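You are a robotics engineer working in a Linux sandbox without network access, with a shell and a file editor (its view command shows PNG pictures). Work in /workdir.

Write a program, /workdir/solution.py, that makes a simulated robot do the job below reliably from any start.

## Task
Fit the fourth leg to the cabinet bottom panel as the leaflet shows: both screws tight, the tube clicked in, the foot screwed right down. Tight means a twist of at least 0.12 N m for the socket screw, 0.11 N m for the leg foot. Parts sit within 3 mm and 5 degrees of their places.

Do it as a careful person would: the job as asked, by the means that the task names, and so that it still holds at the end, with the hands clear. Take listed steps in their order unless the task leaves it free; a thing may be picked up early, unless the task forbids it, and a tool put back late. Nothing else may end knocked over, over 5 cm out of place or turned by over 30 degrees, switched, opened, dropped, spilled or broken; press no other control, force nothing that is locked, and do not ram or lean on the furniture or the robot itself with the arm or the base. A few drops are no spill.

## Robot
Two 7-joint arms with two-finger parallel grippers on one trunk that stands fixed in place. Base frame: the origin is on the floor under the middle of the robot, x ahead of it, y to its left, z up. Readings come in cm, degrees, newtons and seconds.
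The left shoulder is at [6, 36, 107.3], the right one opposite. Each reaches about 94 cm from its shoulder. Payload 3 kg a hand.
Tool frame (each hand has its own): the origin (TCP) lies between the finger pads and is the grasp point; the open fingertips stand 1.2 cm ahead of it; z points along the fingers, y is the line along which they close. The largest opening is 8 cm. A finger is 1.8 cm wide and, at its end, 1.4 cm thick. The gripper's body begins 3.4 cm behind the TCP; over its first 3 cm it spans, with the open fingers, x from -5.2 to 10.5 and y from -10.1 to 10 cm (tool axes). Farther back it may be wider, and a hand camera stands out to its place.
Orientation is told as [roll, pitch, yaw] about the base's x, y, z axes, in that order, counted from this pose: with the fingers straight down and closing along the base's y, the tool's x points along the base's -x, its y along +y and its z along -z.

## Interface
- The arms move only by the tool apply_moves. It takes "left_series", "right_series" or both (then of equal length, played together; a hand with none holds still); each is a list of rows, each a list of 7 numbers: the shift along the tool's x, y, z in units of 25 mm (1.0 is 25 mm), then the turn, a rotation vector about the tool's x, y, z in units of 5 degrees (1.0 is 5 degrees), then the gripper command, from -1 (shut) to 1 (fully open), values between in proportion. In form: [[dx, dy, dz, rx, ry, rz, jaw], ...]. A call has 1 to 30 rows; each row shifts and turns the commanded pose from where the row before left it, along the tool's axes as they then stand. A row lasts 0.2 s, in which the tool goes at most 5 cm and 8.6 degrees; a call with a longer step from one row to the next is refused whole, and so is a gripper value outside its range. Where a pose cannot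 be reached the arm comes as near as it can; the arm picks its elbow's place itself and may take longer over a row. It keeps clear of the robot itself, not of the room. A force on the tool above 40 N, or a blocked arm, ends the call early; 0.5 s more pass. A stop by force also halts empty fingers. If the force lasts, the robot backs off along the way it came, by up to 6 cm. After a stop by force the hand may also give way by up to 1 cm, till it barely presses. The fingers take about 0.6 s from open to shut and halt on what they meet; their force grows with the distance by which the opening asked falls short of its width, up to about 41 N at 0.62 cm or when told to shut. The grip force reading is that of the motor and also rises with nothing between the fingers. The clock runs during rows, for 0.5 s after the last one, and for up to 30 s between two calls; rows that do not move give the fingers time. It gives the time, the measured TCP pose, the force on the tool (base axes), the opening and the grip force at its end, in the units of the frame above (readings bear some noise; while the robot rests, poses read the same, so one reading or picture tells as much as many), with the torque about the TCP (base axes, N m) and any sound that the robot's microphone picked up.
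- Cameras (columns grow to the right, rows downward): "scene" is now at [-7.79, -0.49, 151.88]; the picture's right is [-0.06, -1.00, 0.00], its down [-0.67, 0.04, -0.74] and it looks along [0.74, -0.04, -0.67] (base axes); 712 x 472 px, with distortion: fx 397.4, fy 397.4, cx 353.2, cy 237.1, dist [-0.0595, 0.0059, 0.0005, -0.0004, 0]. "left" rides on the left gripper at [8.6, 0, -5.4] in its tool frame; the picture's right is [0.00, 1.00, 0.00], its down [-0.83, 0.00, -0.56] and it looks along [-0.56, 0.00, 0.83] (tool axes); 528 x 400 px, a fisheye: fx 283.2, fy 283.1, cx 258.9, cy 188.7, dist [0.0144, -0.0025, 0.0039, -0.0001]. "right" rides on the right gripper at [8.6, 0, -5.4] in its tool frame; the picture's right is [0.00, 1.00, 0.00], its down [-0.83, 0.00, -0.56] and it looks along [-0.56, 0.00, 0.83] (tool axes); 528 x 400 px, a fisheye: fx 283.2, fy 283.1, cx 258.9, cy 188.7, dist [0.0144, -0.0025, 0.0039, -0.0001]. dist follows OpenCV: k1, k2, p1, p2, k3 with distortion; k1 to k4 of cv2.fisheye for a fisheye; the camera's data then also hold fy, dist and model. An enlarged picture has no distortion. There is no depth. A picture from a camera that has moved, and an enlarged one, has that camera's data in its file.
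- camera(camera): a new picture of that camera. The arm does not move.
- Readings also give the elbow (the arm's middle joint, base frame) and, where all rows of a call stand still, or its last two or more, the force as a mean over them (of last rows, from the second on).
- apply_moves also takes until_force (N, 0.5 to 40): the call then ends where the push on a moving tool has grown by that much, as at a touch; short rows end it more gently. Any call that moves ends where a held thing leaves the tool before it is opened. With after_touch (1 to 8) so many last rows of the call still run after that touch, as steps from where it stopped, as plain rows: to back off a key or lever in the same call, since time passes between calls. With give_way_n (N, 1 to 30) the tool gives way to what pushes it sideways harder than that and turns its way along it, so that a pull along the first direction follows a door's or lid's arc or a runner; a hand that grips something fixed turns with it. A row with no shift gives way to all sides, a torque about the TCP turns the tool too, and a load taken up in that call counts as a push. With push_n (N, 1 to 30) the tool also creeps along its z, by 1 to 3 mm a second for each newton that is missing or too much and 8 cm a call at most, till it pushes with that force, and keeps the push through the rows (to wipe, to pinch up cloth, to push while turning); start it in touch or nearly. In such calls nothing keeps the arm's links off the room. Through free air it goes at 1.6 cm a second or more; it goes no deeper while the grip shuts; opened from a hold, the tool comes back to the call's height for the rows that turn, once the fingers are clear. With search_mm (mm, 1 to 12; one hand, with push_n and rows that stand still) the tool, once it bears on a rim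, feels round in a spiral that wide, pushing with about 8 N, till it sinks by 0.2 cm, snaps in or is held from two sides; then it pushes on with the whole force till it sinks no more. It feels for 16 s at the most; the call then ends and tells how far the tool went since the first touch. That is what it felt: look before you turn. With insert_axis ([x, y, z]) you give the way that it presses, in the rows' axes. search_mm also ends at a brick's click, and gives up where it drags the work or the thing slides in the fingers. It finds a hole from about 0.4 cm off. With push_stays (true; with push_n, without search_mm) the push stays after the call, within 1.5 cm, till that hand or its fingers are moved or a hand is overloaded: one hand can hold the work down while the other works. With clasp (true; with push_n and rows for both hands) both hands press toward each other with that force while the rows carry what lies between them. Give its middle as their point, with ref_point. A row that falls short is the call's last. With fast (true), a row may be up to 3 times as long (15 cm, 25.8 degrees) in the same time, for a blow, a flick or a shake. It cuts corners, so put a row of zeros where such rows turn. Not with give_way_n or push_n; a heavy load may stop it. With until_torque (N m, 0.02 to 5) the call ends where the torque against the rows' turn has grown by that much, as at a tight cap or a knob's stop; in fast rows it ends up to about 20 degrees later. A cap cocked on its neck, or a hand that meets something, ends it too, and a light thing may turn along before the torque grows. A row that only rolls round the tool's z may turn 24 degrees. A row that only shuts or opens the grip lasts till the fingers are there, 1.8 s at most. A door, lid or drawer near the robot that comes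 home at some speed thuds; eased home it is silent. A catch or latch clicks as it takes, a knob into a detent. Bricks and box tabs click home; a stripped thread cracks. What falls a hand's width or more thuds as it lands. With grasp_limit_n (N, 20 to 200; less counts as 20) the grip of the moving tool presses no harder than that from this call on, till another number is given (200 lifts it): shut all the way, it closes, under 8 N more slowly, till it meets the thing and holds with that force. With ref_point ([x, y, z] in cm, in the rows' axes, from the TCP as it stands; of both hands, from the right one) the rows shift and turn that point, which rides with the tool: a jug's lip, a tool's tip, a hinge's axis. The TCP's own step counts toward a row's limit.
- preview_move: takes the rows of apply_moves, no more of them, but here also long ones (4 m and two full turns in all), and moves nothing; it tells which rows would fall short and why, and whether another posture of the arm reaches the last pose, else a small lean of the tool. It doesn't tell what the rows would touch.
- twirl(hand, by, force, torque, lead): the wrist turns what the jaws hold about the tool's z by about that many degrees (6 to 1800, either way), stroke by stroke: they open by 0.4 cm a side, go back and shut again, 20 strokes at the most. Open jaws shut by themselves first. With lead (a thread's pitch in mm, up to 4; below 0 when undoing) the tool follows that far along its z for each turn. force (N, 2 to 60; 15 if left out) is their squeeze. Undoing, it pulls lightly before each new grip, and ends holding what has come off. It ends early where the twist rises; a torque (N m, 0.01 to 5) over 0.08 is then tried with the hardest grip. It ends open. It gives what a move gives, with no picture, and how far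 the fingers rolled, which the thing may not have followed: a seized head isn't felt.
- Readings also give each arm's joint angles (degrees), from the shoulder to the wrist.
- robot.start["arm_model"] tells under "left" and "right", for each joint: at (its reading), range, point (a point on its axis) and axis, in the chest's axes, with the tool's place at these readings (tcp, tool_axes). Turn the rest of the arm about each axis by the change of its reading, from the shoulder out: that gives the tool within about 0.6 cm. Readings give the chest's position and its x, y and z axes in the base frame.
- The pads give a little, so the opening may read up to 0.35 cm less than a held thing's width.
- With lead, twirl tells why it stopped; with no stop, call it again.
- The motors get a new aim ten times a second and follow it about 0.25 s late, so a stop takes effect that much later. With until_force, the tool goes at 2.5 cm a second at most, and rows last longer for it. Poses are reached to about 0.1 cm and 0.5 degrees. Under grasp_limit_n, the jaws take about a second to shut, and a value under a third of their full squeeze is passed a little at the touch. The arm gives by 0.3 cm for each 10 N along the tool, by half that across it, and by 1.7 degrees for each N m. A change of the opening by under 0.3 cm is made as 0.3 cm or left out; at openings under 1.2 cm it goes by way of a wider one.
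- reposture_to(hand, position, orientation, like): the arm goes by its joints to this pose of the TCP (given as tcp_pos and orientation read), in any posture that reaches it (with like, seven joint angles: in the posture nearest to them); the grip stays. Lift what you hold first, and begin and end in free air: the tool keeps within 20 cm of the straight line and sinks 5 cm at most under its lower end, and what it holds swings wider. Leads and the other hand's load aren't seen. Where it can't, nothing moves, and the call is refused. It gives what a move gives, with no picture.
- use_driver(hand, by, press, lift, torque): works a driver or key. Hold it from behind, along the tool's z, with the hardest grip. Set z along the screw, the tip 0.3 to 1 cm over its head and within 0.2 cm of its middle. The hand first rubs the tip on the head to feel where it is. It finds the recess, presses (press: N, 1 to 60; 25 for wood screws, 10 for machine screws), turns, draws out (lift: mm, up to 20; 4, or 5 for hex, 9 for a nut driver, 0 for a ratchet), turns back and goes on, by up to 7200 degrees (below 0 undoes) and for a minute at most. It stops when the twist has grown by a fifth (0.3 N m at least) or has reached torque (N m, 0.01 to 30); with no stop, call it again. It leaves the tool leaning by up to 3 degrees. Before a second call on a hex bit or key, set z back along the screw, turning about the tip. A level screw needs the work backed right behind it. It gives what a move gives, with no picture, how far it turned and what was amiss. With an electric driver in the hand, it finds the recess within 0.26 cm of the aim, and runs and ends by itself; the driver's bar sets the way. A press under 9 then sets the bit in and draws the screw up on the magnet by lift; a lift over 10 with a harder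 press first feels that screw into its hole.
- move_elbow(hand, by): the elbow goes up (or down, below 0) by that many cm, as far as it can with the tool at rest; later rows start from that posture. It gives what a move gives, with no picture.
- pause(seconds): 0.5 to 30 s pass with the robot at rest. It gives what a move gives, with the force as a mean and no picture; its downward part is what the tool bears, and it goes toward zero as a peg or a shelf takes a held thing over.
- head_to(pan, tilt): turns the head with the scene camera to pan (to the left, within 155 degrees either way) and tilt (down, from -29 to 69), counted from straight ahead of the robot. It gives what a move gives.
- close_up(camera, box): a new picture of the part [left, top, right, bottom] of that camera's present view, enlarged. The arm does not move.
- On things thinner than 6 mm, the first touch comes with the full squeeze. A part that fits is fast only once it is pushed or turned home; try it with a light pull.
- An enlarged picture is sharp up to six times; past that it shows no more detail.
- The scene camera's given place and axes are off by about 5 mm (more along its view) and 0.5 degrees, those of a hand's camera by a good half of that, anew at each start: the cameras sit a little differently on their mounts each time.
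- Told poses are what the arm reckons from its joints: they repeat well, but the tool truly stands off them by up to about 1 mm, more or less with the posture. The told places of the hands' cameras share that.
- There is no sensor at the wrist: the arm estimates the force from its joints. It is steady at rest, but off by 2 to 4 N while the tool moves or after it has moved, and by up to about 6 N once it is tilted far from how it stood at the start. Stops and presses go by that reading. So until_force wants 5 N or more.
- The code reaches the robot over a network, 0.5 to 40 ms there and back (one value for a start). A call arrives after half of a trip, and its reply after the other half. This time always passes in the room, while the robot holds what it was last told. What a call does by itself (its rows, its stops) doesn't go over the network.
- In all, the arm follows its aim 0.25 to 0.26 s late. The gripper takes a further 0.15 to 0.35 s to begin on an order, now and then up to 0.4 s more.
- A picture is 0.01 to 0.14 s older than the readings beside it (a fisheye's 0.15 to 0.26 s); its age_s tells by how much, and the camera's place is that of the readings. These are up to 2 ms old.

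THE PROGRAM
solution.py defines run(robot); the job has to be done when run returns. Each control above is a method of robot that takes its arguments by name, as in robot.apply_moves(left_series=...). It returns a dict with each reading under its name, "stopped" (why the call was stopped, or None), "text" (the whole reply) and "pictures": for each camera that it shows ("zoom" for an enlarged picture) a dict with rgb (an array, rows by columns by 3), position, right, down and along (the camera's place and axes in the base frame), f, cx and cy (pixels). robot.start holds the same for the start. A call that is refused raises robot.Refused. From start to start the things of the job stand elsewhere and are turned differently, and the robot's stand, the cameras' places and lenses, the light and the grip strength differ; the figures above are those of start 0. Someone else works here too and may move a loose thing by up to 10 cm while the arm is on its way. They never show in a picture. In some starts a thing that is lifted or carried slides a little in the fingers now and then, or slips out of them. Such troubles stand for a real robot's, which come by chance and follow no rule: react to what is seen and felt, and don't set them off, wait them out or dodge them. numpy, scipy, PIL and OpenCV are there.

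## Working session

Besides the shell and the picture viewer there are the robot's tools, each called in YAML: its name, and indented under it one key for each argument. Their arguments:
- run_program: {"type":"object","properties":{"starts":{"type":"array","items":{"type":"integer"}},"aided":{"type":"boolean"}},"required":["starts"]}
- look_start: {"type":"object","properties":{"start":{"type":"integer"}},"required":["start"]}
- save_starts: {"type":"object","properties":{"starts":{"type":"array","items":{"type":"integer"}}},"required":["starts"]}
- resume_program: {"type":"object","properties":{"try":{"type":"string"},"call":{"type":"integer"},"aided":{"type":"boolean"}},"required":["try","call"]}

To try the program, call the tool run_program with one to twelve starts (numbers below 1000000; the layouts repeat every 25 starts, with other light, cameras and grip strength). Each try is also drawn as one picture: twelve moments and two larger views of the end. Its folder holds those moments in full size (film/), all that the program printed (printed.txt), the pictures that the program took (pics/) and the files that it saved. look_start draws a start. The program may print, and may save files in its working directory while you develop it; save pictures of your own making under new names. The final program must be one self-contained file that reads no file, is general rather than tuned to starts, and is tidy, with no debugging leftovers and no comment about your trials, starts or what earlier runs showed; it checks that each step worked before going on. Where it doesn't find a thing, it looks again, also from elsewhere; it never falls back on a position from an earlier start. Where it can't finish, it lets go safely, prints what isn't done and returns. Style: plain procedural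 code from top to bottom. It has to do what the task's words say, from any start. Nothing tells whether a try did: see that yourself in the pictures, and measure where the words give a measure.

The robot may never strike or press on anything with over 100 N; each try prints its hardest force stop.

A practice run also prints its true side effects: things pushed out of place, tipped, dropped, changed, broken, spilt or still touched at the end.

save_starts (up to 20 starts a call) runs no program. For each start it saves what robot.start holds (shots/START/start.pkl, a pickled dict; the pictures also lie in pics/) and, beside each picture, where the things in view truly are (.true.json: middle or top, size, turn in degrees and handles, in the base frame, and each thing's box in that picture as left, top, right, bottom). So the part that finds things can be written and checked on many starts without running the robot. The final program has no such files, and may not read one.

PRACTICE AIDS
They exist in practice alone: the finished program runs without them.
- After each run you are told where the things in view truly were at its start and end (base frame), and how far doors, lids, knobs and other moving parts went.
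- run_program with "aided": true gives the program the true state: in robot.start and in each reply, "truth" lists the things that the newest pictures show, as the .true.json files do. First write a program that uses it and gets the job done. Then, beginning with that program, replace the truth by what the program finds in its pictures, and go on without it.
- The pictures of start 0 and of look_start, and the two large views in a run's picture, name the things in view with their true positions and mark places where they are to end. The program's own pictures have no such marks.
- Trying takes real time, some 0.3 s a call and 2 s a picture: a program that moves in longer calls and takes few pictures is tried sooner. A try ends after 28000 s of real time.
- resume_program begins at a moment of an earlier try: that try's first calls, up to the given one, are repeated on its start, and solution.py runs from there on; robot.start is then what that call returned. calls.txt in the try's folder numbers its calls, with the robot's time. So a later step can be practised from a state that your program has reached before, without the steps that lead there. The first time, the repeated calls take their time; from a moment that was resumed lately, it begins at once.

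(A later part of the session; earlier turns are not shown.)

View /workdir/my/a.png

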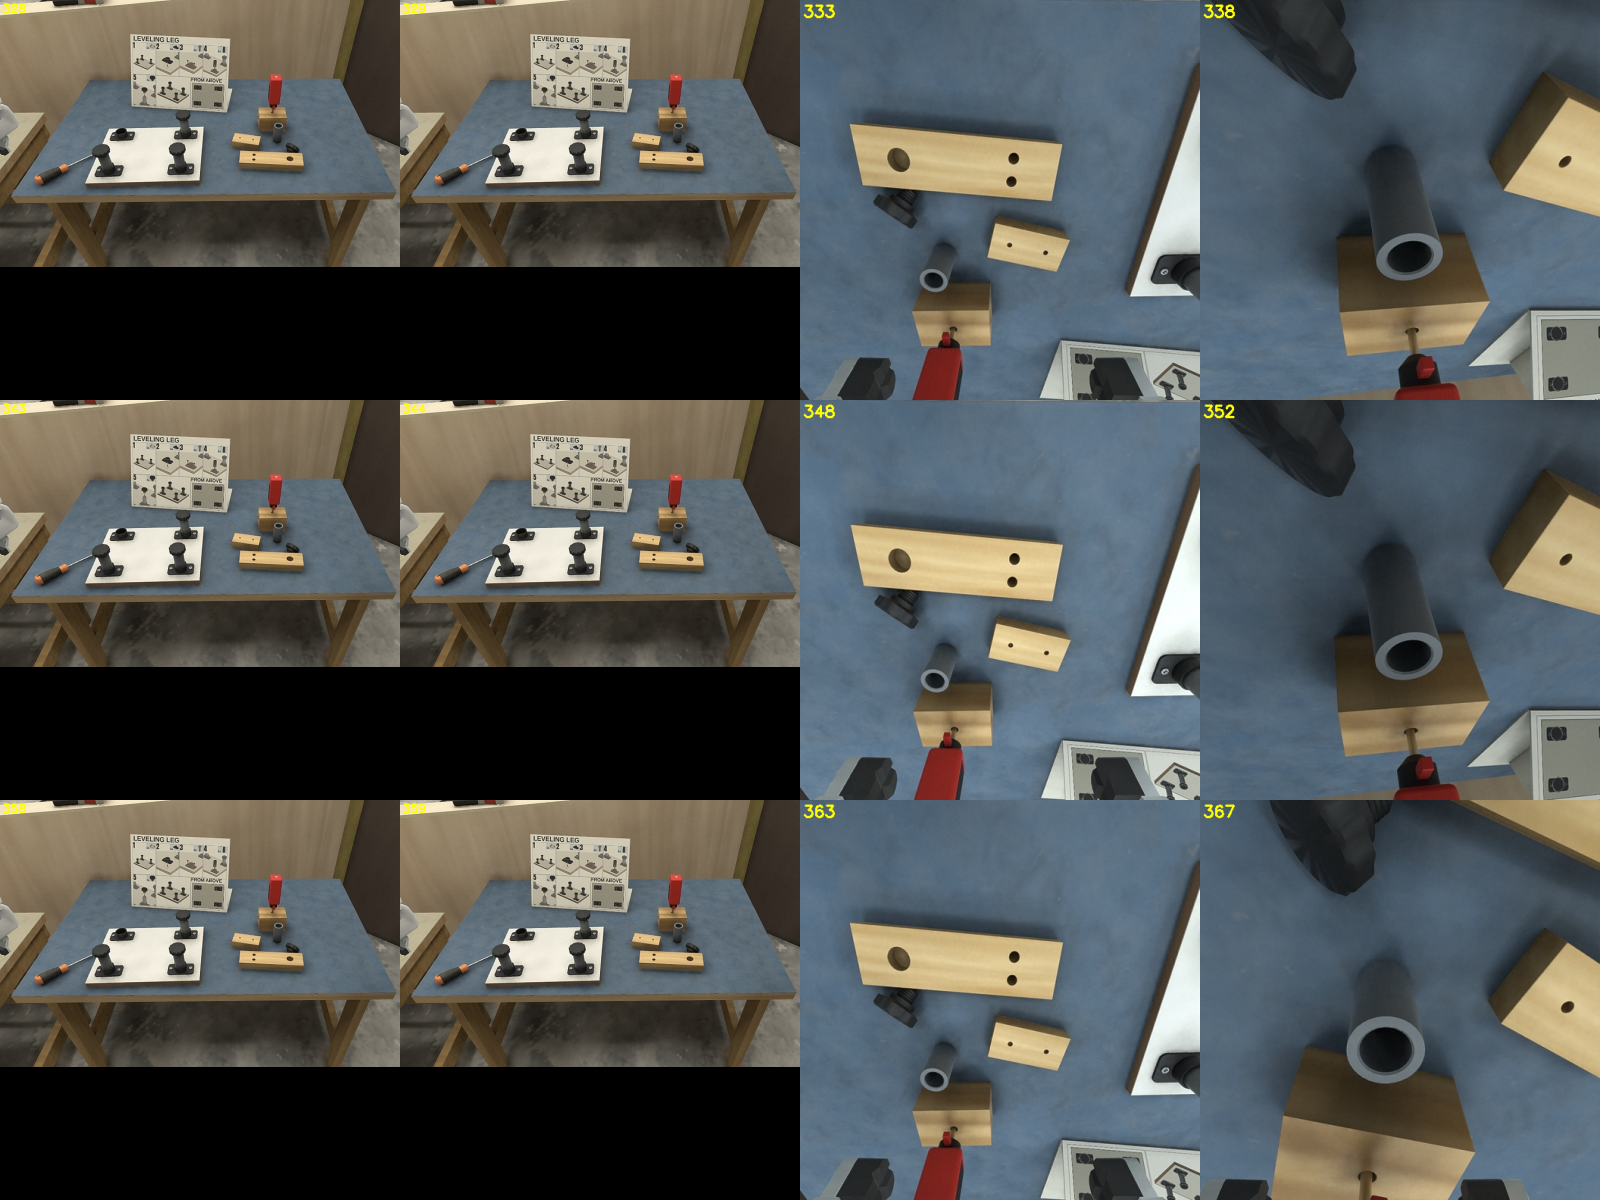

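View /workdir/my/b.png

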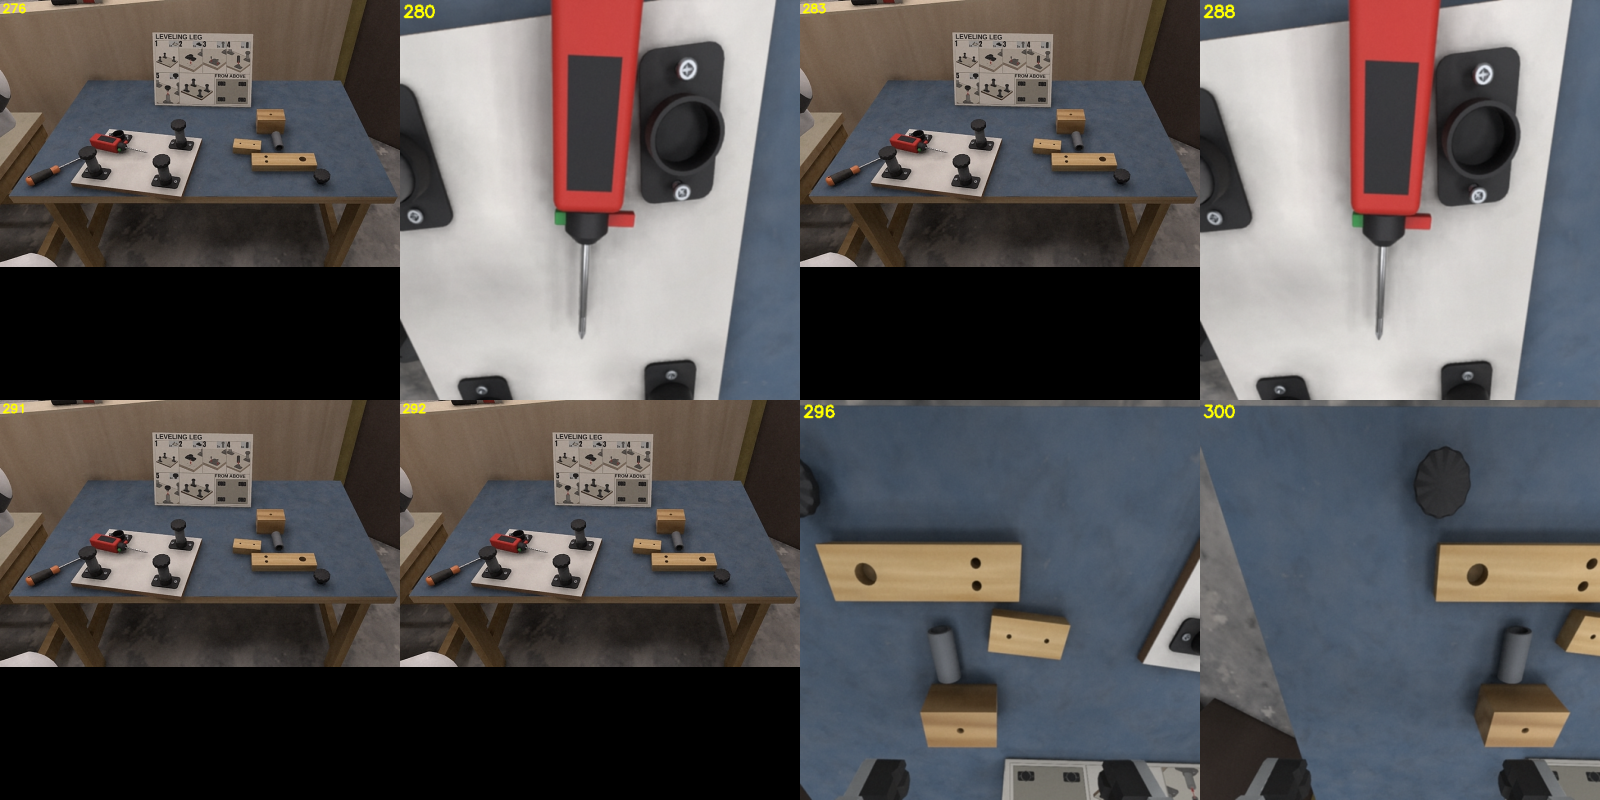

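```bash
cd /workdir; cat runs/076_start1015/pics/338_zoom.json; ls runs/076_start1015; cat src/e_handling.py
```

```text
{"position": [69.93, -19.36, 91.25], "right": [-0.1173, 0.981, 0.1551], "down": [0.5222, -0.0719, 0.8498], "along": [0.8447, 0.1807, -0.5038], "f": 373.4, "cx": 271.2, "cy": 417.1, "age_s": 0.166}calls.txt
film
film.png
pics
printed.txt
solution.py
# ---------------------------------------------------------------- handling

ALL_ROUND = range(0, 360, 15)
LEANS = (0, 15, -15, 30, -30, 45, -45)
# Heights and rolls of the tool with which a block can be lifted, and those with which it can only be slid.
FIRM, SHALLOW = [(2.3, 0), (2.3, 7), (2.7, 0), (2.7, 7)], [(3.2, 0), (3.2, 7), (2.3, 14), (2.7, 14), (3.0, 10)]
# For each thing: the opening to come with, and the widths that the fingers may then find.
GRIPS = {'panel': (8.0, 5.05), 'driver': (8.0, 4.2), 'screw block': (6.2, 4.95), 'parts block': (7.4, 5.95),
         'screwdriver': (5.6, 3.0), 'socket': (6.8, 4.1), 'screw': (3.1, 0.95, 0.65, 2.05), 'tube': (5.2, 3.3),
         'foot': (7.4, 5.05, 2.05)}
# Each thing that fits the left hand from above is gripped at this height in its own frame.
GRIP_HEIGHT = {'socket': 2.0, 'screw': SCREW_LENGTH + 0.4, 'tube': TUBE_LENGTH / 2 - 1.7, 'foot': FOOT_HEIGHT - 0.2}


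def grasps(hands, position, leans=(0,), yaws=ALL_ROUND, rolls=(0,), back=0.0):
    """Ways to grip a thing, as cost, hand and tool pose in the thing's frame. The first lean is the best."""
    return [(abs(abs(lean) - abs(leans[0])) / 8 + abs(roll) / 2, hand, pointing(position, yaw, lean, roll) @ shift(z=-back))
            for hand in hands for yaw in yaws for lean in leans for roll in rolls]


def from_above(name, leans=(0,)):
    return grasps(['left'], (0, 0, GRIP_HEIGHT[name]), leans)


def side_grasps(hands, z, leans):
    """Ways to grip a rod across its axis, at that height in its own frame."""
    leans = [side * lean for lean in leans for side in (-1, 1)]
    return [(cost + 3 * back, hand, grasp) for back in (0.2, 0.5, 0.8)
            for cost, hand, grasp in grasps(hands, (0, 0, z), leans, np.arange(0, 360, 7.5), back=back)]


def block_grasps(ways, farthest=3.6):
    """Ways to grip a block across its width, for each height and roll of the tool."""
    return [(cost + abs(x) / 2 + 3 * (z - 2.3), hand, grasp) for x in {0, -3.6, 3.6, -farthest, farthest} for z, roll in ways
            for cost, hand, grasp in grasps(SIDE, (x, 0, z), LEANS, (0, 180), {roll, -roll})]


def pinches(hands, spots, yaws, leans):
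    """Ways to pinch a lying screw with the very fingertips. The spots have a cost and a place over the ground."""
    return [(cost + abs(wrap(yaw, 90)) / 10, hand,
             inv(STANCES['screw'][0]) @ pointing((x, y, 0.55), yaw, lean) @ shift(-lean / 110, 0, -0.88))
            for hand in hands for cost, x, y in spots for yaw in yaws for lean in leans]


def stud_grasps(hands, leans):
    """Ways to grip the foot by its stud."""
    return [(cost, hand, DOWN @ grasp) for cost, hand, grasp in grasps(hands, (0, 0, -0.5), leans, back=0.1)]


def skewed_grasps(stance, spots):
    """Ways to grip a rod that lies in this stance askew and from afar, as a last resort. The fingers then turn it square."""
    yaws = [way + side * skew for way in (0, 180) for side in (-1, 1) for skew in (25, 35, 45)]
    return [(cost + 12 + 8 * abs(grasp[0, 1]), hand, inv(stance) @ grasp) for spot in spots
            for cost, hand, grasp in grasps(SIDE, spot, (-38, -45, -52), yaws, back=0.5)]


def askew(name, grasp):
    return name in ('tube', 'driver') and abs(grasp[2, 1]) > 0.3


def carrying_grasps(name):
    """Ways to grip a thing in order to stand it somewhere else."""
    if name == 'screw':
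        leans = (0, 12, 25, -20, -40)
        across = pinches(SIDE, [(0, 0.58, 0), (1, -0.3, 0), (2, 1.2, 0), (3, -1, 0)],
                         [yaw for yaw in ALL_ROUND if abs(wrap(yaw, 180)) <= 30], leans)
        by_the_ends = pinches(SIDE, [(4, -0.14, 0), (8, -0.14, 0.55), (8, -0.14, -0.55)], (75, 90, 105, -75, -90, -105), leans)
        return across + by_the_ends
    if name.endswith('block'):
        return block_grasps(FIRM)
    if name == 'tube' and abs(PLACES[name][2, 2]) < 0.5:
        square = [option for z in (0, -2.3, 2.3) for option in side_grasps(SIDE, z, (90, 75, 105, 60, 120, 45, 135))]
        return square + skewed_grasps(STANCES[name][0], [(x, 0, 1.8) for x in (0, -1.2, 1.2, -2.3, 2.3)])
    if name == 'tube' and not upright(name):
        return [(cost, hand, DOWN @ grasp) for cost, hand, grasp in grasps(SIDE, (0, 0, GRIP_HEIGHT[name]), LEANS)]
    if name == 'screwdriver':
        return side_grasps(SIDE, 0, (90, 75, 105, 60, 120))
    if name == 'driver':
        square = [option for z in (15.5, 13.5, 18.5) for option in grasps(SIDE, (-0.7, 0, z), (90, 75, 105, 120, 135), [0])
                  + grasps(SIDE, (-0.7, 0, z), (-90, -75, -105, -120, -60, -45), [180])]
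        return square + skewed_grasps(STANCES[name][1], [(x, 0, 2.5) for x in (1.5, 0, 4)])
    if name == 'foot' and PLACES[name][2, 2] < -0.5:
        return stud_grasps(SIDE, LEANS)
    return grasps(SIDE, (0, 0, GRIP_HEIGHT[name]), LEANS + ((60, -60) if name == 'foot' else ()))


def holds(hand, name):
    return hand in HELD and HELD[hand][0] == name


def holder(name):
    return next((hand for hand in SIDE if holds(hand, name)), None)


def holds_from_above(name):
    return holds('left', name) and HELD['left'][1][2, 2] < -0.9


def width_fits(hand, name):
    return any(abs(width(hand) - size) < 0.45 for size in GRIPS[name][1:])


def standoff(name):
    """How far before a grasp the hand stops to look."""
    return 6.0 if name == 'driver' else 10.0


def coming_opening(name, grasp):
    return 8.0 if askew(name, grasp) else GRIPS[name][0]


def parting_opening(name):
    return min(GRIPS[name][0], 2 * GRIPS[name][1])


def grip_strain(hand, name, pose, opening, way):
    """The strain of coming to grip the thing, or of leaving it, with the tool at the pose."""
    # At a screw, the fingertips are meant to come close to the ground.
    poses = [shift(z=0.6 * (name == 'screw')) @ pose @ shift(z=-back) for back in (0, 3, way)]
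    return 6 * abs(pose[2, 1]) + strain(hand, poses, opening, ignore=[name], needed=0.25 - 0.15 * repeats())


def ranked_goals(hand, name, grasp, goals):
    """The goals, which are (cost, pose of the thing), as far as the hand can take the thing there."""
    reached = stretch(hand, np.array([goal for _, goal in goals]).reshape(-1, 4, 4) @ grasp) <= REACH
    return best_first(itertools.compress(goals, reached),
                      lambda goal: grip_strain(hand, name, goal @ grasp, parting_opening(name), 0.6 * standoff(name)))


def ranked_grasps(name, pose, options, goals=None):
    """The grasps that are possible with the thing at the pose and, if there are goals, at one of these."""
    def penalty(option):
        hand, grasp = option
        cost = grip_strain(hand, name, pose @ grasp, coming_opening(name, grasp), standoff(name))
        if goals is not None and cost < np.inf:
            cost += next(ranked_goals(hand, name, grasp, goals), [np.inf])[0]
        return cost

    options = [option for option in options if (pose @ option[2])[2, 2] < -0.45]
    return best_first([(cost + detour(hand, pose @ grasp @ shift(z=-standoff(name))), (hand, grasp))
                       for cost, hand, grasp in options], penalty)


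def grip(hand, name, pose, back):
    """Feel the way to the pose and shut the fingers there. If the thing is not there, go back again."""
    opening = OPENING[hand]
    FOOT_VIEWS.clear()
    settle(hand, pose @ shift(z=-back))
    if not move(hand, pose @ shift(z=-0.5 * (name == 'screw')), step=0.5, until_force=10) and name == 'screw':
        move(hand, pose, step=0.07, until_force=5)
    if distance(tool(hand), pose) < 0.5:
        set_opening(hand, 0, grasp_limit_n=20 if name == 'screw' else 200)
        if width_fits(hand, name):
            return
        set_opening(hand, opening)
    move(hand, pose @ shift(z=-back - 2))
    raise Trouble(f'the {hand} hand did not get hold of the {name}')


def lift_off(hand, rise):
    """Lift the load. What can roll is at once taken away from the table's edge or far side, as far as there is room."""
    name, in_hand = HELD[hand]
    start = tool(hand)
    x = (start @ in_hand)[0, 3]
    wanted = np.clip(np.clip(x, EDGES['near'] + 11, 81) - x, -8, 8) * (name in ('foot', 'tube'))
    ways = [(wanted * share, side * wanted * share) for share in (1, 0.5) for side in (0, 0.6, -0.6)] * bool(wanted)
    for way in ways:
        poses = [shift(*np.multiply(way, share), 0.4 + (rise - 0.4) * share ** 2) @ start for share in np.linspace(0, 1, 6)]
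        if strain(hand, poses[1:], width(hand), HELD[hand], needed=0.6) < np.inf:
            follow(hand, rows_along(hand, poses))
            return
    move(hand, shift(z=rise) @ start, step=1.5)


def take(name, options, goals=None, find=sight, rise=4.0):
    """Look at the thing from close by, grip it and lift it. Gives the hand, or None if no grasp is possible."""
    options = [option for option in options if option[1] not in HELD]
    looked_from = None
    for _ in range(5):
        for _, (hand, grasp) in itertools.islice(ranked_grasps(name, PLACES[name], options, goals), 6):
            pose = PLACES[name] @ grasp
            before = pose @ shift(z=-standoff(name))
            near = looked_from == hand and distance(tool(hand), before) < 4 and turn_between(tool(hand), before) < 35
            park(OTHER[hand])
            OPENING[hand] = coming_opening(name, grasp)
            if travel(hand, before, then=[pose]):
                break
        else:
            return None
        if near or not find:
            known = PLACES.pop(name)
            grip(hand, name, pose, 3)
            squaring = swing(grasp[2, :3], grasp[2, :3] * [1, 0, 1]) if askew(name, grasp) else LEVEL
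            HELD[hand] = name, squaring @ inv(grasp)
            if name not in GRIP_HEIGHT:
                HOMES.setdefault(name, known)
            if rise:
                lift_off(hand, rise)
            return hand
        find(hand, name)
        looked_from = hand
    raise Trouble(f'the {name} does not keep its place')


def release(hand, back=6.0):
    name = lose(hand)
    set_opening(hand, min(max(parting_opening(name), width(hand) + 0.8), 8))
    move(hand, tool(hand) @ shift(z=-back), step=2)


def go_over(hand, goals, height):
    """Carry the load to that height over the best of the goals. Gives the goal, and the tool's pose for it."""
    name, in_hand = HELD[hand]
    park(OTHER[hand])
    goals = [(cost + detour(hand, goal @ inv(in_hand)), goal) for cost, goal in goals]
    for _, goal in itertools.islice(ranked_goals(hand, name, inv(in_hand), goals), 6):
        pose = goal @ inv(in_hand)
        if travel(hand, shift(z=height) @ pose, then=[pose]):
            return goal, pose
    raise Trouble(f'the {hand} hand cannot take the {name} to its place')


def set_down(hand, goals):
    name, _ = HELD[hand]
    goal, pose = go_over(hand, goals, 2.0)
    move(hand, shift(z=-1.0) @ pose, step=0.4, until_force=6)
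    # A long load may hang lower than it is thought to, so a second try takes an earlier touch for the table.
    if tool(hand)[2, 3] > pose[2, 3] + 1.0 + 1.2 * repeats():
        move(hand, shift(z=4) @ pose)
        raise Trouble(f'something is in the way of the {name}')
    release(hand)
    PLACES[name] = goal


def free_spots(name, turns, extra_cost, stance=None):
    """Poses on the table, with costs, where the thing has room: its present stance or another, shifted and turned."""
    if stance is None:
        here = PLACES[name] if name in PLACES else HOMES[name]
        stance = shift(*-here[:2, 3], -TABLE) @ here
    goals = []
    for spot in grid((EDGES['near'] + 2.6, 84), (EDGES['right'] + 3, EDGES['left'] - 3), 2.0):
        for angle in turns:
            goal = shift(*spot, TABLE) @ turn(Z, angle) @ stance
            points = apply(goal, thing_skin(name))
            if on_table(points, 1.0).all() and (extra := extra_cost(goal)) < np.inf:
                space = room(points, [name], 1.2)
                if space > 0.8:
                    rolling_off = max(EDGES['near'] + 10 - spot[0], 0) / 4 * (name in ('foot', 'tube'))
                    goals.append((extra + abs(angle) / 60 + 3 * max(2.5 - space, 0) + rolling_off, goal))
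    return goals


def spots_for_left(name, grip_points):
    """Free spots where the left hand can come down on all these points of the upright thing."""
    here = PLACES.get(name, LEVEL)
    stance = STANCES[name][-1 if name == 'tube' else 0]
    tilt = here[:3, 2] * [1, 1, 0]
    upright = swing(here[:3, 2], Z) @ here if norm(tilt) > 0.5 else here
    stance = turn(Z, heading(upright[:3, 0])) @ stance

    def extra_cost(goal):
        if goal[1, 3] > max(here[1, 3], 0) + 24:
            return np.inf
        reached = max(stretch('left', pointing(point)) for point in apply(goal, grip_points)) < REACH - 1.7
        return distance(goal, here) / 20 if reached else np.inf

    def hand_room(point):
        poses = [(0, pointing(point, yaw)) for yaw in range(-180, 60, 45)]
        return next(best_first(poses, lambda pose: strain('left', [pose], GRIPS[name][0], ignore=[name])), [np.inf])[0]

    spots = free_spots(name, (0, -40, 40, -80, 80), extra_cost, stance)
    return [(cost + max(map(hand_room, apply(goal, grip_points))), goal) for cost, goal in spots]


def spots_for_screw_block():
    return spots_for_left('screw block', np.add(SCREW_STANDS, GRIP_HEIGHT['screw'] * Z))


def lift(name, goals):
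    """Pick the thing up, with whichever hand can take it to one of the goals. Gives that hand, or None."""
    find = sight_fallen_screw if name == 'screw' else sight
    return holder(name) or take(name, carrying_grasps(name), goals, find)


def gap_between(name, other):
    return gaps(apply(PLACES[name], thing_skin(name)), SHAPES[other], PLACES[other]).min()


def free_block(name):
    """A foot that leans on a block would topple as the block goes, so it is cleared away first."""
    if name.endswith('block') and name in PLACES and 'foot' in PLACES and gap_between('foot', name) < 0.3:
        inspect('foot')
        if gap_between('foot', name) < 0.3:
            clear_away('foot')


def clear_away(name):
    """Stand a thing on the right, where it has room all round. The screw block only makes room for a fallen screw."""
    def extra_cost(goal):
        if stretch('right', pointing(goal[:3, 3])) > REACH - 5 or middle(SHAPES[name], goal)[1] > -20:
            return np.inf
        near = room(apply(goal, around(middle(SHAPES[name]), np.ptp(outline(SHAPES[name]), axis=0) / 2 + 2)), [name])
        return 3 * (3 - near) + (-goal[0, 2] if name == 'tube' else distance(goal, PLACES[name]) / 20)

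    free_block(name)
    if name == 'screw block':
        goals = [(cost, goal) for cost, goal in spots_for_screw_block() if distance(goal, PLACES['screw']) > 12]
    else:
        goals = free_spots(name, range(-180, 180, 45) if name == 'tube' else (0, -45, 45), extra_cost)
    hand = lift(name, goals)
    if hand:
        set_down(hand, goals)
    return bool(hand)


def spots_near(name, pose):
    """Poses, with costs, that are the given one or nearly, and in which the thing has room."""
    spots = [(2 * norm(way) + abs(angle) / 5, shift(*way) @ about(middle(SHAPES[name], pose), turn(Z, angle)) @ pose)
             for way in grid((-3, 3.1), (-3, 3.1), 1.0) if norm(way) < 3.2 for angle in (0, -14, 14)]
    skins = [apply(spot, thing_skin(name)) for _, spot in spots]
    return [(cost + 6 * max(0.4 - room(points, [name], 1.2), 0), spot) for (cost, spot), points in zip(spots, skins)
            if on_table(points, 0).all() and room(points, [name]) > 0.4]


def drag(name, options, goal, find=sight):
    """Slide the thing to the goal without lifting it. Gives False if no grasp is possible."""
    hand = take(name, options, [(0, goal)], find, rise=0)
    if hand:
        try:
            move(hand, goal @ inv(HELD[hand][1]), step=0.8)
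        finally:
            if hand in HELD:
                dragged = tool(hand) @ HELD[hand][1]
                PLACES[name] = shift(*dragged[:2, 3], TABLE) @ turn(Z, heading(dragged[:3, 0]))
                release(hand)
    return bool(hand)


def ease_out(name, goals):
    """Slide a block a little, to where there is room for a firm grip."""
    def penalty(spot):
        return next(ranked_grasps(name, spot, carrying_grasps(name), goals), [np.inf])[0]

    spots = [(cost / 4, spot) for cost, spot in spots_near(name, PLACES[name]) if distance(spot, PLACES[name]) > 2.5]
    return any(drag(name, block_grasps(FIRM + SHALLOW, 4.5), spot) for _, spot in itertools.islice(best_first(spots, penalty), 4))


def grasp_cost(name, pose):
    return next(ranked_grasps(name, pose, carrying_grasps(name)), [np.inf])[0]


def push_out(name):
    """Push a hemmed-in thing with the shut fingers to where it can be gripped. Gives False if there is no such way."""
    points = apply(PLACES[name], thing_skin(name))
    centre = np.r_[points.mean(0)[:2], points[:, 2].min() + 2.0]

    def way_cost(way):
        passed = np.vstack([points + share * way + 0.3 * Z for share in (0.3, 0.6, 1)])
        free = room(passed, [name]) > 0 and on_table(passed, 3).all()
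        return grasp_cost(name, shift(*way) @ PLACES[name]) if free else np.inf

    def push_cost(push):
        hand, poses = push
        return strain(hand, poses[:2], 0) + strain(hand, poses[2:], 0, ignore=[name])

    ways = [(length / 2, length * turn(Z, bearing)[:3, 0]) for bearing in range(0, 360, 30) for length in (3, 6, 9)]
    for _, way in best_first(ways, way_cost):
        ahead, aside = (points - centre) @ unit(way), (points - centre) @ np.cross(Z, unit(way))
        behind = centre + unit(way) * (ahead[np.abs(aside) < 1.8].min() - 2)
        stops = [behind + 5 * Z, behind, behind + way / 2, behind + way + unit(way)]
        pushes = [(cost, (hand, [shift(*stop) @ pose for stop in stops]))
                  for cost, hand, pose in grasps(SIDE, (0, 0, 0), LEANS) if hand not in HELD]
        for _, (hand, poses) in itertools.islice(best_first(pushes, push_cost), 3):
            park(OTHER[hand])
            set_opening(hand, 0)
            if travel(hand, poses[0], then=poses[1:]):
                if not move(hand, poses[1], step=0.5, until_force=8):
                    move(hand, poses[-1], step=0.5, until_force=12)
                move(hand, shift(z=5) @ tool(hand))
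                del PLACES[name]
                FOOT_VIEWS.clear()
                return True
    return False


def carry(name, spots):
    """Stand the thing at the best of the goals that spots() gives. What hems it in is cleared away first."""
    free_block(name)
    goals = spots()
    hand = lift(name, goals)
    if not hand and name.endswith('block') and ease_out(name, goals):
        hand = lift(name, goals)
    others = ['screw block'] * (name == 'screw') + ['foot', 'tube'] + ['parts block'] * ('socket' in DONE)
    for other in others:
        if not hand and other != name and other in PLACES and (other == 'screw block' or other not in HOMES):
            hemmed = gap_between(name, other) < 4
            crowding = other == 'parts block' and name != 'screw' and grasp_cost(name, PLACES[name]) < np.inf
            if (hemmed or crowding) and clear_away(other):
                goals = spots()
                hand = lift(name, goals)
    if not hand and name in ('socket', 'driver', 'tube', 'foot') and push_out(name):
        raise Trouble(f'the {name} had to be pushed into the open')
    if not hand:
        if name in THINGS:
            inspect(name)
        raise Trouble(f'no hand can move the {name}')
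    set_down(hand, goals)


def fetch(name, options, goals=None):
    """Get the thing into the left hand. If that hand cannot take it where it is, it is brought nearer first."""
    if not holder(name):
        ensure_known(name)
        if take(name, options, goals):
            return
    carry(name, lambda: spots_for_left(name, [(0, 0, GRIP_HEIGHT[name])]))
    if not take(name, options, goals):
        raise Trouble(f'the left hand cannot take the {name}')


def lay_out(name, options, stance):
    """Lay the thing in the open, in that stance, so that one of the grasps becomes possible."""
    def spots():
        here = tool(holder(name)) if holder(name) else PLACES[name]
        goals = free_spots(name, range(-180, 180, 45), lambda goal: 0, stance)
        for spot, yaw in itertools.product(grid((-8, 9), (-8, 9), 4), range(0, 360, 45)):
            goal = PLACES['panel'] @ shift(*spot, PANEL_TOP) @ turn(Z, yaw) @ stance
            if room(apply(shift(z=3) @ goal, thing_skin(name)), [name]) > 2.8:
                goals.append((0, goal))
        goals = [(cost + distance(goal, here) / 8, goal) for cost, goal in goals
                 if stretch(options[0][1], pointing(goal[:3, 3])) < REACH + 10]
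        rated = ((cost + next(ranked_grasps(name, goal, options), [np.inf])[0], goal)
                 for cost, goal in sorted(goals, key=lambda option: option[0]))
        return list(itertools.islice((option for option in rated if option[0] < np.inf), 80))

    carry(name, spots)


def take_anyhow(name, options, stance, at_once=True):
    """Take the thing by one of the grasps. Where it lies badly for these, it is first laid in the open."""
    if not (at_once and not holder(name) and take(name, options)):
        lay_out(name, options, stance)
        if not take(name, options):
            raise Trouble(f'the {options[0][1]} hand cannot take the {name}')


def hand_over(giver, pairs):
    """Pass the load to the other hand, low and well over the table in case it falls. Gives the two tools' poses.

    Each pair has poses for the giving and the taking tool. It is shifted and turned to where there is room.
    """
    taker, (name, in_hand) = OTHER[giver], HELD[giver]
    opening = GRIPS[name][0]
    if taker in HELD:
        raise Trouble(f'the {taker} hand is not free to take the {name}')
    options = []
    for giving, taking in pairs:
        points = outline(SHAPES[name], giving @ in_hand)
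        bottom = points[points[:, 2].argmin()]
        if gaps(apply(taking, hand_skin(opening)), HAND_BODY, giving).min() > 0.5:
            for (x, y), height, angle in itertools.product(grid((64, 81), (-20, 21), 4), (3, 6, 9, 13, 18), range(-30, 31, 15)):
                motion = shift(x, y, TABLE + height) @ turn(Z, angle) @ shift(*-bottom)
                options.append((height / 2 + max(76 - x, 0) / 2 + abs(angle) / 20, (motion @ giving, motion @ taking)))

    def penalty(pair):
        if max(stretch(giver, pair[0]), stretch(taker, pair[1])) > REACH - 2:
            return np.inf
        return (strain(giver, [shift(z=-1) @ pair[0]], width(giver), HELD[giver])
                + sum(strain(hand, [shift(z=-1) @ pose @ shift(z=-back) for back in (0, 7)], opening)
                      for hand, pose in zip((giver, taker), pair)))

    for _, (giving, taking) in itertools.islice(best_first(options, penalty), 6):
        park(taker)
        OPENING[taker] = opening
        if travel(giver, giving):
            settle(giver, giving)
            if taker == 'right':
                # Rows that tilt the hand this far forward would take its wrist round the wrong way.
                reposture(taker, pointing((62, -14, 108), 25, 52), [40, 8, -20, 135, -10, -20, 10])
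            if travel(taker, taking @ shift(z=-7), then=[taking]):
                break
    else:
        raise Trouble(f'the hands find no place to pass the {name}')
    grip(taker, name, taking, 4.5)
    HELD[taker] = name, inv(taking) @ giving @ in_hand
    release(giver, 7)
    park(giver)
    return giving, taking


def pass_to_left():
    """The right hand has the tube or the foot by its lower end. The left one takes it by the upper end."""
    name, in_hand = HELD['right']
    lean = angle_between(in_hand[:3, 2], -Z) / 2
    pairs = []
    for taking in (pointing((0, 0, 0), -90, lean), pointing((0, 0, 0), 90, -lean)):
        givings = [taking @ inv(pointing((0, 0, GRIP_HEIGHT[name]), yaw)) @ inv(in_hand) for yaw in np.arange(0, 360, 7.5)]
        pairs.append((min(givings, key=lambda giving: giving[2, 2]), taking))
    hand_over('right', pairs)


def feel_for_hole(hand, force, radius_mm):
    """Press straight down and feel round in a spiral till the load sinks in."""
    pose = tool(hand)
    follow(hand, rows_along(hand, [pose] * 2), push_n=force, search_mm=radius_mm, insert_axis=list(-pose[2, :3]))


def lower_into(goals, height, force, slack, tries=9, feel=False, end=-0.5):
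    """Lower the left hand's load from that height over its goal toward the end height. It has to come within slack of the goal.

    Where it lands on a rim, it is tried a little to the side, first in the way that the camera judges worst.
    """
    goal, pose = go_over('left', goals, height + 1.5)
    for x, y in ((0, 0), (1, 0), (-1, 0), (0, 1), (0, -1), (2, 0), (-2, 0), (3, 0), (-3, 0))[:tries]:
        aim = shift(*(0.09 * (x * pose[:3, 0] + y * pose[:3, 1]))[:2]) @ pose
        settle('left', shift(z=height) @ aim)
        move('left', shift(z=end) @ aim, step=0.15, until_force=force)
        if feel and tool('left')[2, 3] > pose[2, 3] + slack:
            feel_for_hole('left', force, 3)
        if tool('left')[2, 3] < pose[2, 3] + slack or feel and tube_clicked():
            return goal
        move('left', shift(z=pose[2, 3] + height - tool('left')[2, 3]) @ tool('left'))
    raise Trouble(f'the {HELD["left"][0]} does not go in')


def any_turn(pose):
    return [(0, pose @ turn(Z, yaw)) for yaw in range(0, 360, 10)]
```

```bash
cd /workdir; cat src/f_job.py | head -330
```

```text
# ---------------------------------------------------------------- the job

SCREWS = list(zip(('first screw', 'second screw'), SCREW_HOLES))
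PITCH, FOOT_TURN = 0.3, 1437                  # the foot's thread, and the turn from its start to its end
FOOT_TWIST = 0.14                             # in N m, with a margin over what is asked
HEIGHT_DOUBT = 130                            # how well the foot's height tells its turn
FOOT = dict(turn=0.0, doubt=0.0)              # the turn that the foot has been given, and by how much that may be wrong
DRIVER_GRASP = pointing((-1, 0, 14.6), 0, 62)  # how the right hand holds the driver
PASSING = pointing((0, 0, 0), 35, 50)         # how the right hand is turned when it gives or takes the driver
DRAWN = {}                                    # the right tool's pose, and its grasp, with the driver just out of its block


def find_things():
    survey()
    for name in loose(THINGS):
        ensure_known(name)
    align_head_camera()


def seat_strain(panel):
    """How far the left arm is from its limit when it works upright at the seat."""
    points = apply(panel @ SEAT, [(x, 0, z) for x in (-3.3, 3.3) for z in (2, 24)])
    return max(stretch('left', pointing(point)) for point in points) - REACH


def sweep(goal):
    """The panel's poses on a straight way to the goal."""
    way = goal[:3, 3] - PLACES['panel'][:3, 3]
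    return [shift(*way * share) @ PLACES['panel'] for share in (0.25, 0.5, 0.75, 1)]


def drag_panel(goal):
    """Slide the panel to the goal by a leg, best by one that runs ahead of its middle or behind it."""
    way = unit(apply(inv(PLACES['panel']), goal[:3, 3]))
    options = [(cost + abs(x * way[1] - y * way[0]) / 2, hand, grasp) for x, y in FITTED
               for cost, hand, grasp in grasps(['left'], (x, y, PANEL_TOP + LEG_HEIGHT - 0.6), LEANS[:5])]
    if not drag('panel', options, goal, find=sight_leg):
        raise Trouble('the left hand cannot take the panel')


def bring_panel():
    """If the seat is out of the left arm's reach, draw the panel nearer. The screwdriver may have to make room."""
    ensure_known('panel')
    if seat_strain(PLACES['panel']) < -1.2:
        return

    def in_the_way(goal, name, pose):
        return min(gaps(apply(pose, thing_skin(name)), SHAPES['panel'], panel).min() for panel in sweep(goal)) < 1.2

    def penalty(goal):
        if seat_strain(goal) > -2.7 or not on_table(outline(SHAPES['panel'], goal), -4).all():
            return np.inf
        crowding = max(12 - outline(SHAPES['panel'], goal)[:, 1].min(), 0) * (distance(goal, PLACES['panel']) > 4)
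        return crowding + sum((6 if name == 'screwdriver' else np.inf) for name, pose in PLACES.items()
                              if name != 'panel' and in_the_way(goal, name, pose))

    options = [(norm(way), shift(*way) @ PLACES['panel']) for way in grid((-24, 3), (-12, 13), 1.0)]
    _, goal = next(best_first(options, penalty), (0, None))
    if goal is None:
        raise Trouble('there is no room to bring the panel within reach')
    if not holder('screwdriver'):
        ensure_known('screwdriver')
    here = PLACES.get('screwdriver', HOMES.get('screwdriver'))
    if holder('screwdriver') or in_the_way(goal, 'screwdriver', here):
        def extra_cost(spot):
            needed = -16 < middle(SHAPES['screwdriver'], spot)[1] < goal[1, 3]
            if spot[0, 3] > 74 or in_the_way(goal, 'screwdriver', spot):
                return np.inf
            return distance(spot, here) / 20 + 10 * needed

        carry('screwdriver', lambda: free_spots('screwdriver', (0, -45, 45, -90, 90), extra_cost))
    drag_panel(goal)
    sight_seat()


def join_panel(name, part_count):
    """From now on the thing is a part of the panel."""
    DONE.append(name)
    PLACES.pop(name, None)
    SHAPES['panel'] = SHAPES['panel'][:2 + 4 * len(FITTED)] + leg(*SEAT[:3, 3])[:part_count]


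def seat_socket():
    def goals():
        return [(0, seat()), (0, seat() @ turn(Z, 180))]

    ensure_known('panel')
    if not holds('left', 'socket'):
        fetch('socket', from_above('socket', (0, 12, -12, 24, -24)), goals())
    sight_seat()
    measure_load()
    _, pose = go_over('left', goals(), PEG + 1.5)
    settle('left', shift(z=PEG + 0.25) @ pose)
    move('left', shift(z=-0.8) @ pose, step=0.2, until_force=14)
    if tool('left')[2, 3] > pose[2, 3] + PEG / 2:
        feel_for_hole('left', 14, 4)
    if tool('left')[2, 3] > pose[2, 3] + 0.3:
        move('left', shift(z=3) @ tool('left'))
        raise Trouble('the pegs of the socket did not go in')
    release('left')
    join_panel('socket', 2)


def has_screw_head():
    return abs(width('left') - GRIPS['screw'][1]) < 0.22


def take_screw(stand):
    """Take a screw out of its block. Gives False if there is none left in it."""
    options = [(cost + 12 * grasp[0, 1] ** 2, hand, grasp) for cost, hand, grasp in from_above('screw')]
    for _ in range(2):
        if not holder('screw block'):
            ensure_known('screw block')
            PLACES['screw'] = PLACES['screw block'] @ shift(*stand)
            try:
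                if take('screw', options, find=sight_screw):
                    return True
            except BlockEmpty:
                return False
            finally:
                PLACES.pop('screw', None)
        carry('screw block', spots_for_screw_block)
    raise Trouble('the left hand cannot take a screw')


def drop_screw():
    """Let the held screw go aslant, low over the open table, so that it comes to lie on its side."""
    def extra_cost(goal):
        near = room(around(goal[:3, 3], [3, 3, 0]), ['screw'])
        return max(stretch('left', pointing(goal[:3, 3])) - REACH, 0) + 2 * (3 - near) + max(EDGES['near'] + 10 - goal[0, 3], 0)

    hand = holder('screw')
    set_down(hand, free_spots('screw', range(-180, 180, 45), extra_cost, pointing(2.6 * Z, 0, -55) @ HELD[hand][1]))


def stand_fallen_screw(stand):
    """Pinch a fallen screw aslant and stand it in its block again. If it lies badly, it is first laid in the open."""
    aslant = pinches(['left'], [(0, 0.58, 0)], [0], (-43, -38))
    by_the_shank = [(cost, hand, DOWN @ grasp) for cost, hand, grasp in grasps(SIDE, (0, 0, -0.3), (15, 0, -15))]
    ensure_known('screw block')
    for _ in range(4):
        if not holder('screw'):
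            find_fallen_screw()
            if PLACES['screw'][2, 2] < -0.5:
                if not take('screw', by_the_shank, find=None, rise=2):
                    raise Trouble('no hand can take the screw that stands on its head')
            elif take('screw', aslant, find=sight_fallen_screw):
                break
        if holder('screw') and HELD[holder('screw')][1][2, 2] > 0.9:
            drop_screw()
        else:
            lay_out('screw', aslant, shift(z=0.5) @ STANCES['screw'][0])
    else:
        raise Trouble('the left hand cannot take the fallen screw')
    measure_load()
    lower_into(any_turn(sight_stand(stand)), 1.1, 5, 0.4)
    release('left')


def feel_screw(goal):
    """Feel whether a screw stands at the goal. One that has sunk in past the start of its thread is drawn up onto it."""
    pose = pointing(apply(goal, GRIP_HEIGHT['screw'] * Z), present_posture('left')[3])
    for depth in (0, 0.62):
        set_opening('left', 2.2)
        move('left', shift(z=-depth) @ pose, step=0.3, until_force=8)
        set_opening('left', 0, grasp_limit_n=20)
        if found := has_screw_head():
            break
    if found and depth:
        move('left', shift(z=0.3) @ pose, step=0.08, until_force=5)
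    set_opening('left', 2.2)
    move('left', shift(z=6) @ pose, step=2)
    return found


def screw_stands(hole):
    """Look if a screw stands upright in the hole. One that leans there has not met the thread, and is drawn out."""
    pose = screw_in_hole(sight_seat(), hole)
    if pose is None or angle_between(pose[:3, 2], Z) < 13:
        return pose is not None
    PLACES['screw'] = pose
    if not take('screw', from_above('screw', (0, 10, -10, 20, -20)), find=None, rise=0):
        del PLACES['screw']
        raise Trouble('the left hand cannot take the screw that leans in its hole')
    move('left', shift(*4 * pose[:3, 2]) @ tool('left'), step=0.8)
    return False


def put_screw(hole, stand):
    """Bring a screw to the hole. Gives True if it is then felt there."""
    if not holds_from_above('screw'):
        if holder('screw') or not take_screw(stand):
            stand_fallen_screw(stand)
            if not take_screw(stand):
                raise Trouble('the screw did not stay in its block')
    if not has_screw_head():
        empty_hands()
        raise Trouble('the screw was not held by its head')
    sight_seat()
    measure_load()
    goal = standing_screw(hole)
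    try:
        lower_into(any_turn(goal), PLATE - SCREW_SET + 0.3, 5, 0.28)
        lose('left')
    except Slip:
        # A screw that slips out right over its hole may be in it all the same.
        if distance(tool('left'), goal) > 4:
            raise
    return feel_screw(goal)


def set_screws():
    """Stand both screws in their holes with the fingers."""
    for (screw, hole), stand in zip(SCREWS, SCREW_STANDS):
        if screw not in DONE:
            ensure_known('panel')
            there = LET_GO['screw'] and not holder('screw') and screw_stands(hole)
            if not (there or put_screw(hole, stand) and screw_stands(hole)):
                raise Trouble(f'the {screw} does not stand in its hole')
            LET_GO['screw'].pop()
            DONE.append(screw)
            SHAPES['panel'].append(rod('any', 1.1, PANEL_TOP, PANEL_TOP + SCREW_SET + SCREW_LENGTH, *apply(SEAT, hole)[:2]))


def put_back(name):
    if name in HOMES:
        if not holder(name):
            ensure_known(name)
        carry(name, lambda: spots_near(name, HOMES[name]))
        del HOMES[name]


def put_panel_back():
    """The panel may swing about the leg by which it is slid, so it is looked at afterwards."""
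    if 'panel' in HOMES:
        ensure_known('panel')
        home = min((HOMES['panel'], HOMES['panel'] @ turn(Z, 180)), key=lambda home: turn_between(home, PLACES['panel']))
        drag_panel(home)
        survey()
        ensure_known('panel')
        if distance(PLACES['panel'], home) > 3 or abs(wrap(turn_between(PLACES['panel'], home), 180)) > 12:
            raise Trouble('the panel is not back in its place')
        del HOMES['panel']


def draw_driver():
    ensure_known('tool block')
    sight_tool_block()
    options = [(abs(yaw) / 5, 'right', turn(Z, yaw) @ DRIVER_GRASP) for yaw in range(-10, 21, 5)]
    if not take('driver', options, find=check_driver, rise=0):
        raise Trouble('the right hand cannot take the driver')
    HELD['right'] = 'driver', inv(DRIVER_GRASP)
    DRAWN.update(tool=shift(z=9) @ tool('right'), grasp=DRIVER_GRASP)
    move('right', DRAWN['tool'], step=1.5)


def take_driver():
    """Get the driver into the right hand, from the side. Gives True if it has come straight out of its block."""
    if holds('right', 'driver') and angle_between(HELD['right'][1][:3, 2], DRIVER_GRASP[2, :3]) < 8:
        return False
    flat = False
    if not holder('driver'):
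        ensure_known('driver')
        if upright('driver'):
            draw_driver()
            return True
        inspect('driver')
        handle = outline(SHAPES['driver'][-1:], PLACES['driver'])
        flat = np.ptp(ground_heights(handle, 'driver')) == 0 and room(apply(PLACES['driver'], thing_skin('driver')), ['driver']) > -0.3
    take_anyhow('driver', [(0, 'right', DRIVER_GRASP)], STANCES['driver'][1], flat)
    return False


def fetch_driver():
    """The left hand takes the driver from behind, out of the right one."""
    drawn = take_driver()
    giving, taking = hand_over('right', [(PASSING, PASSING @ HELD['right'][1] @ pointing((0, 0, 19.8), 180))])
    measure_load()
    if drawn:
        grasp = inv(taking @ HELD['left'][1]) @ giving
        DRAWN['grasp'] = shift(z=DRIVER_GRASP[2, 3] - grasp[2, 3]) @ grasp


def drive_screws():
    if not all(screw in DONE for screw, _ in SCREWS):
        return_driver()
        set_screws()
        put_back('screw block')
    if not holds_from_above('driver'):
        fetch_driver()
    for screw, hole in SCREWS:
        if f'{screw} tight' not in DONE:
            ensure_known('panel')
            seen = screw_in_hole(sight_seat(), hole)
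            if seen is None or angle_between(seen[:3, 2], Z) > 22:
                DONE.remove(screw)
                LET_GO['screw'].append(apply(seat(), hole))
                raise Trouble(f'the {screw} no longer stands in its hole')
            measure_load()
            head = standing_screw(hole) @ shift(z=SCREW_LENGTH)
            _, pose = go_over('left', any_turn(shift(z=0.75) @ head), 2)
            settle('left', pose)
            reply = command('use_driver', hand='left', by=3600, press=15, lift=4)
            tip = (tool('left') @ HELD['left'][1])[2, 3]
            move('left', shift(z=4) @ tool('left'), step=1)
            if 'twist' not in (reply['stopped'] or '') or tip > head[2, 3] - 0.7:
                raise Trouble(f'the {screw} was not driven home: {reply["stopped"]}')
            DONE.append(f'{screw} tight')


def return_driver():
    """Hand the driver back as it was handed over, and lower it into its hole."""
    if 'driver' not in HOMES:
        return
    if holds_from_above('driver'):
        measure_load()
        hand_over('left', [(PASSING @ inv(HELD['left'][1] @ DRAWN['grasp']), PASSING)])
    elif not holder('driver'):
        ensure_known('driver')
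        if upright('driver'):
            del HOMES['driver']
            return
    take_driver()
    drawn = DRAWN['tool']
    go('right', drawn)
    settle('right', drawn)
    if touch_down('right', 5.5)[2, 3] > drawn[2, 3] - 4.8:
        feel_for_hole('right', 9, 10)
    move('right', shift(z=drawn[2, 3] - 9.3 - tool('right')[2, 3]) @ tool('right'), step=0.5, until_force=12)
    if tool('right')[2, 3] > drawn[2, 3] - 6.5:
```

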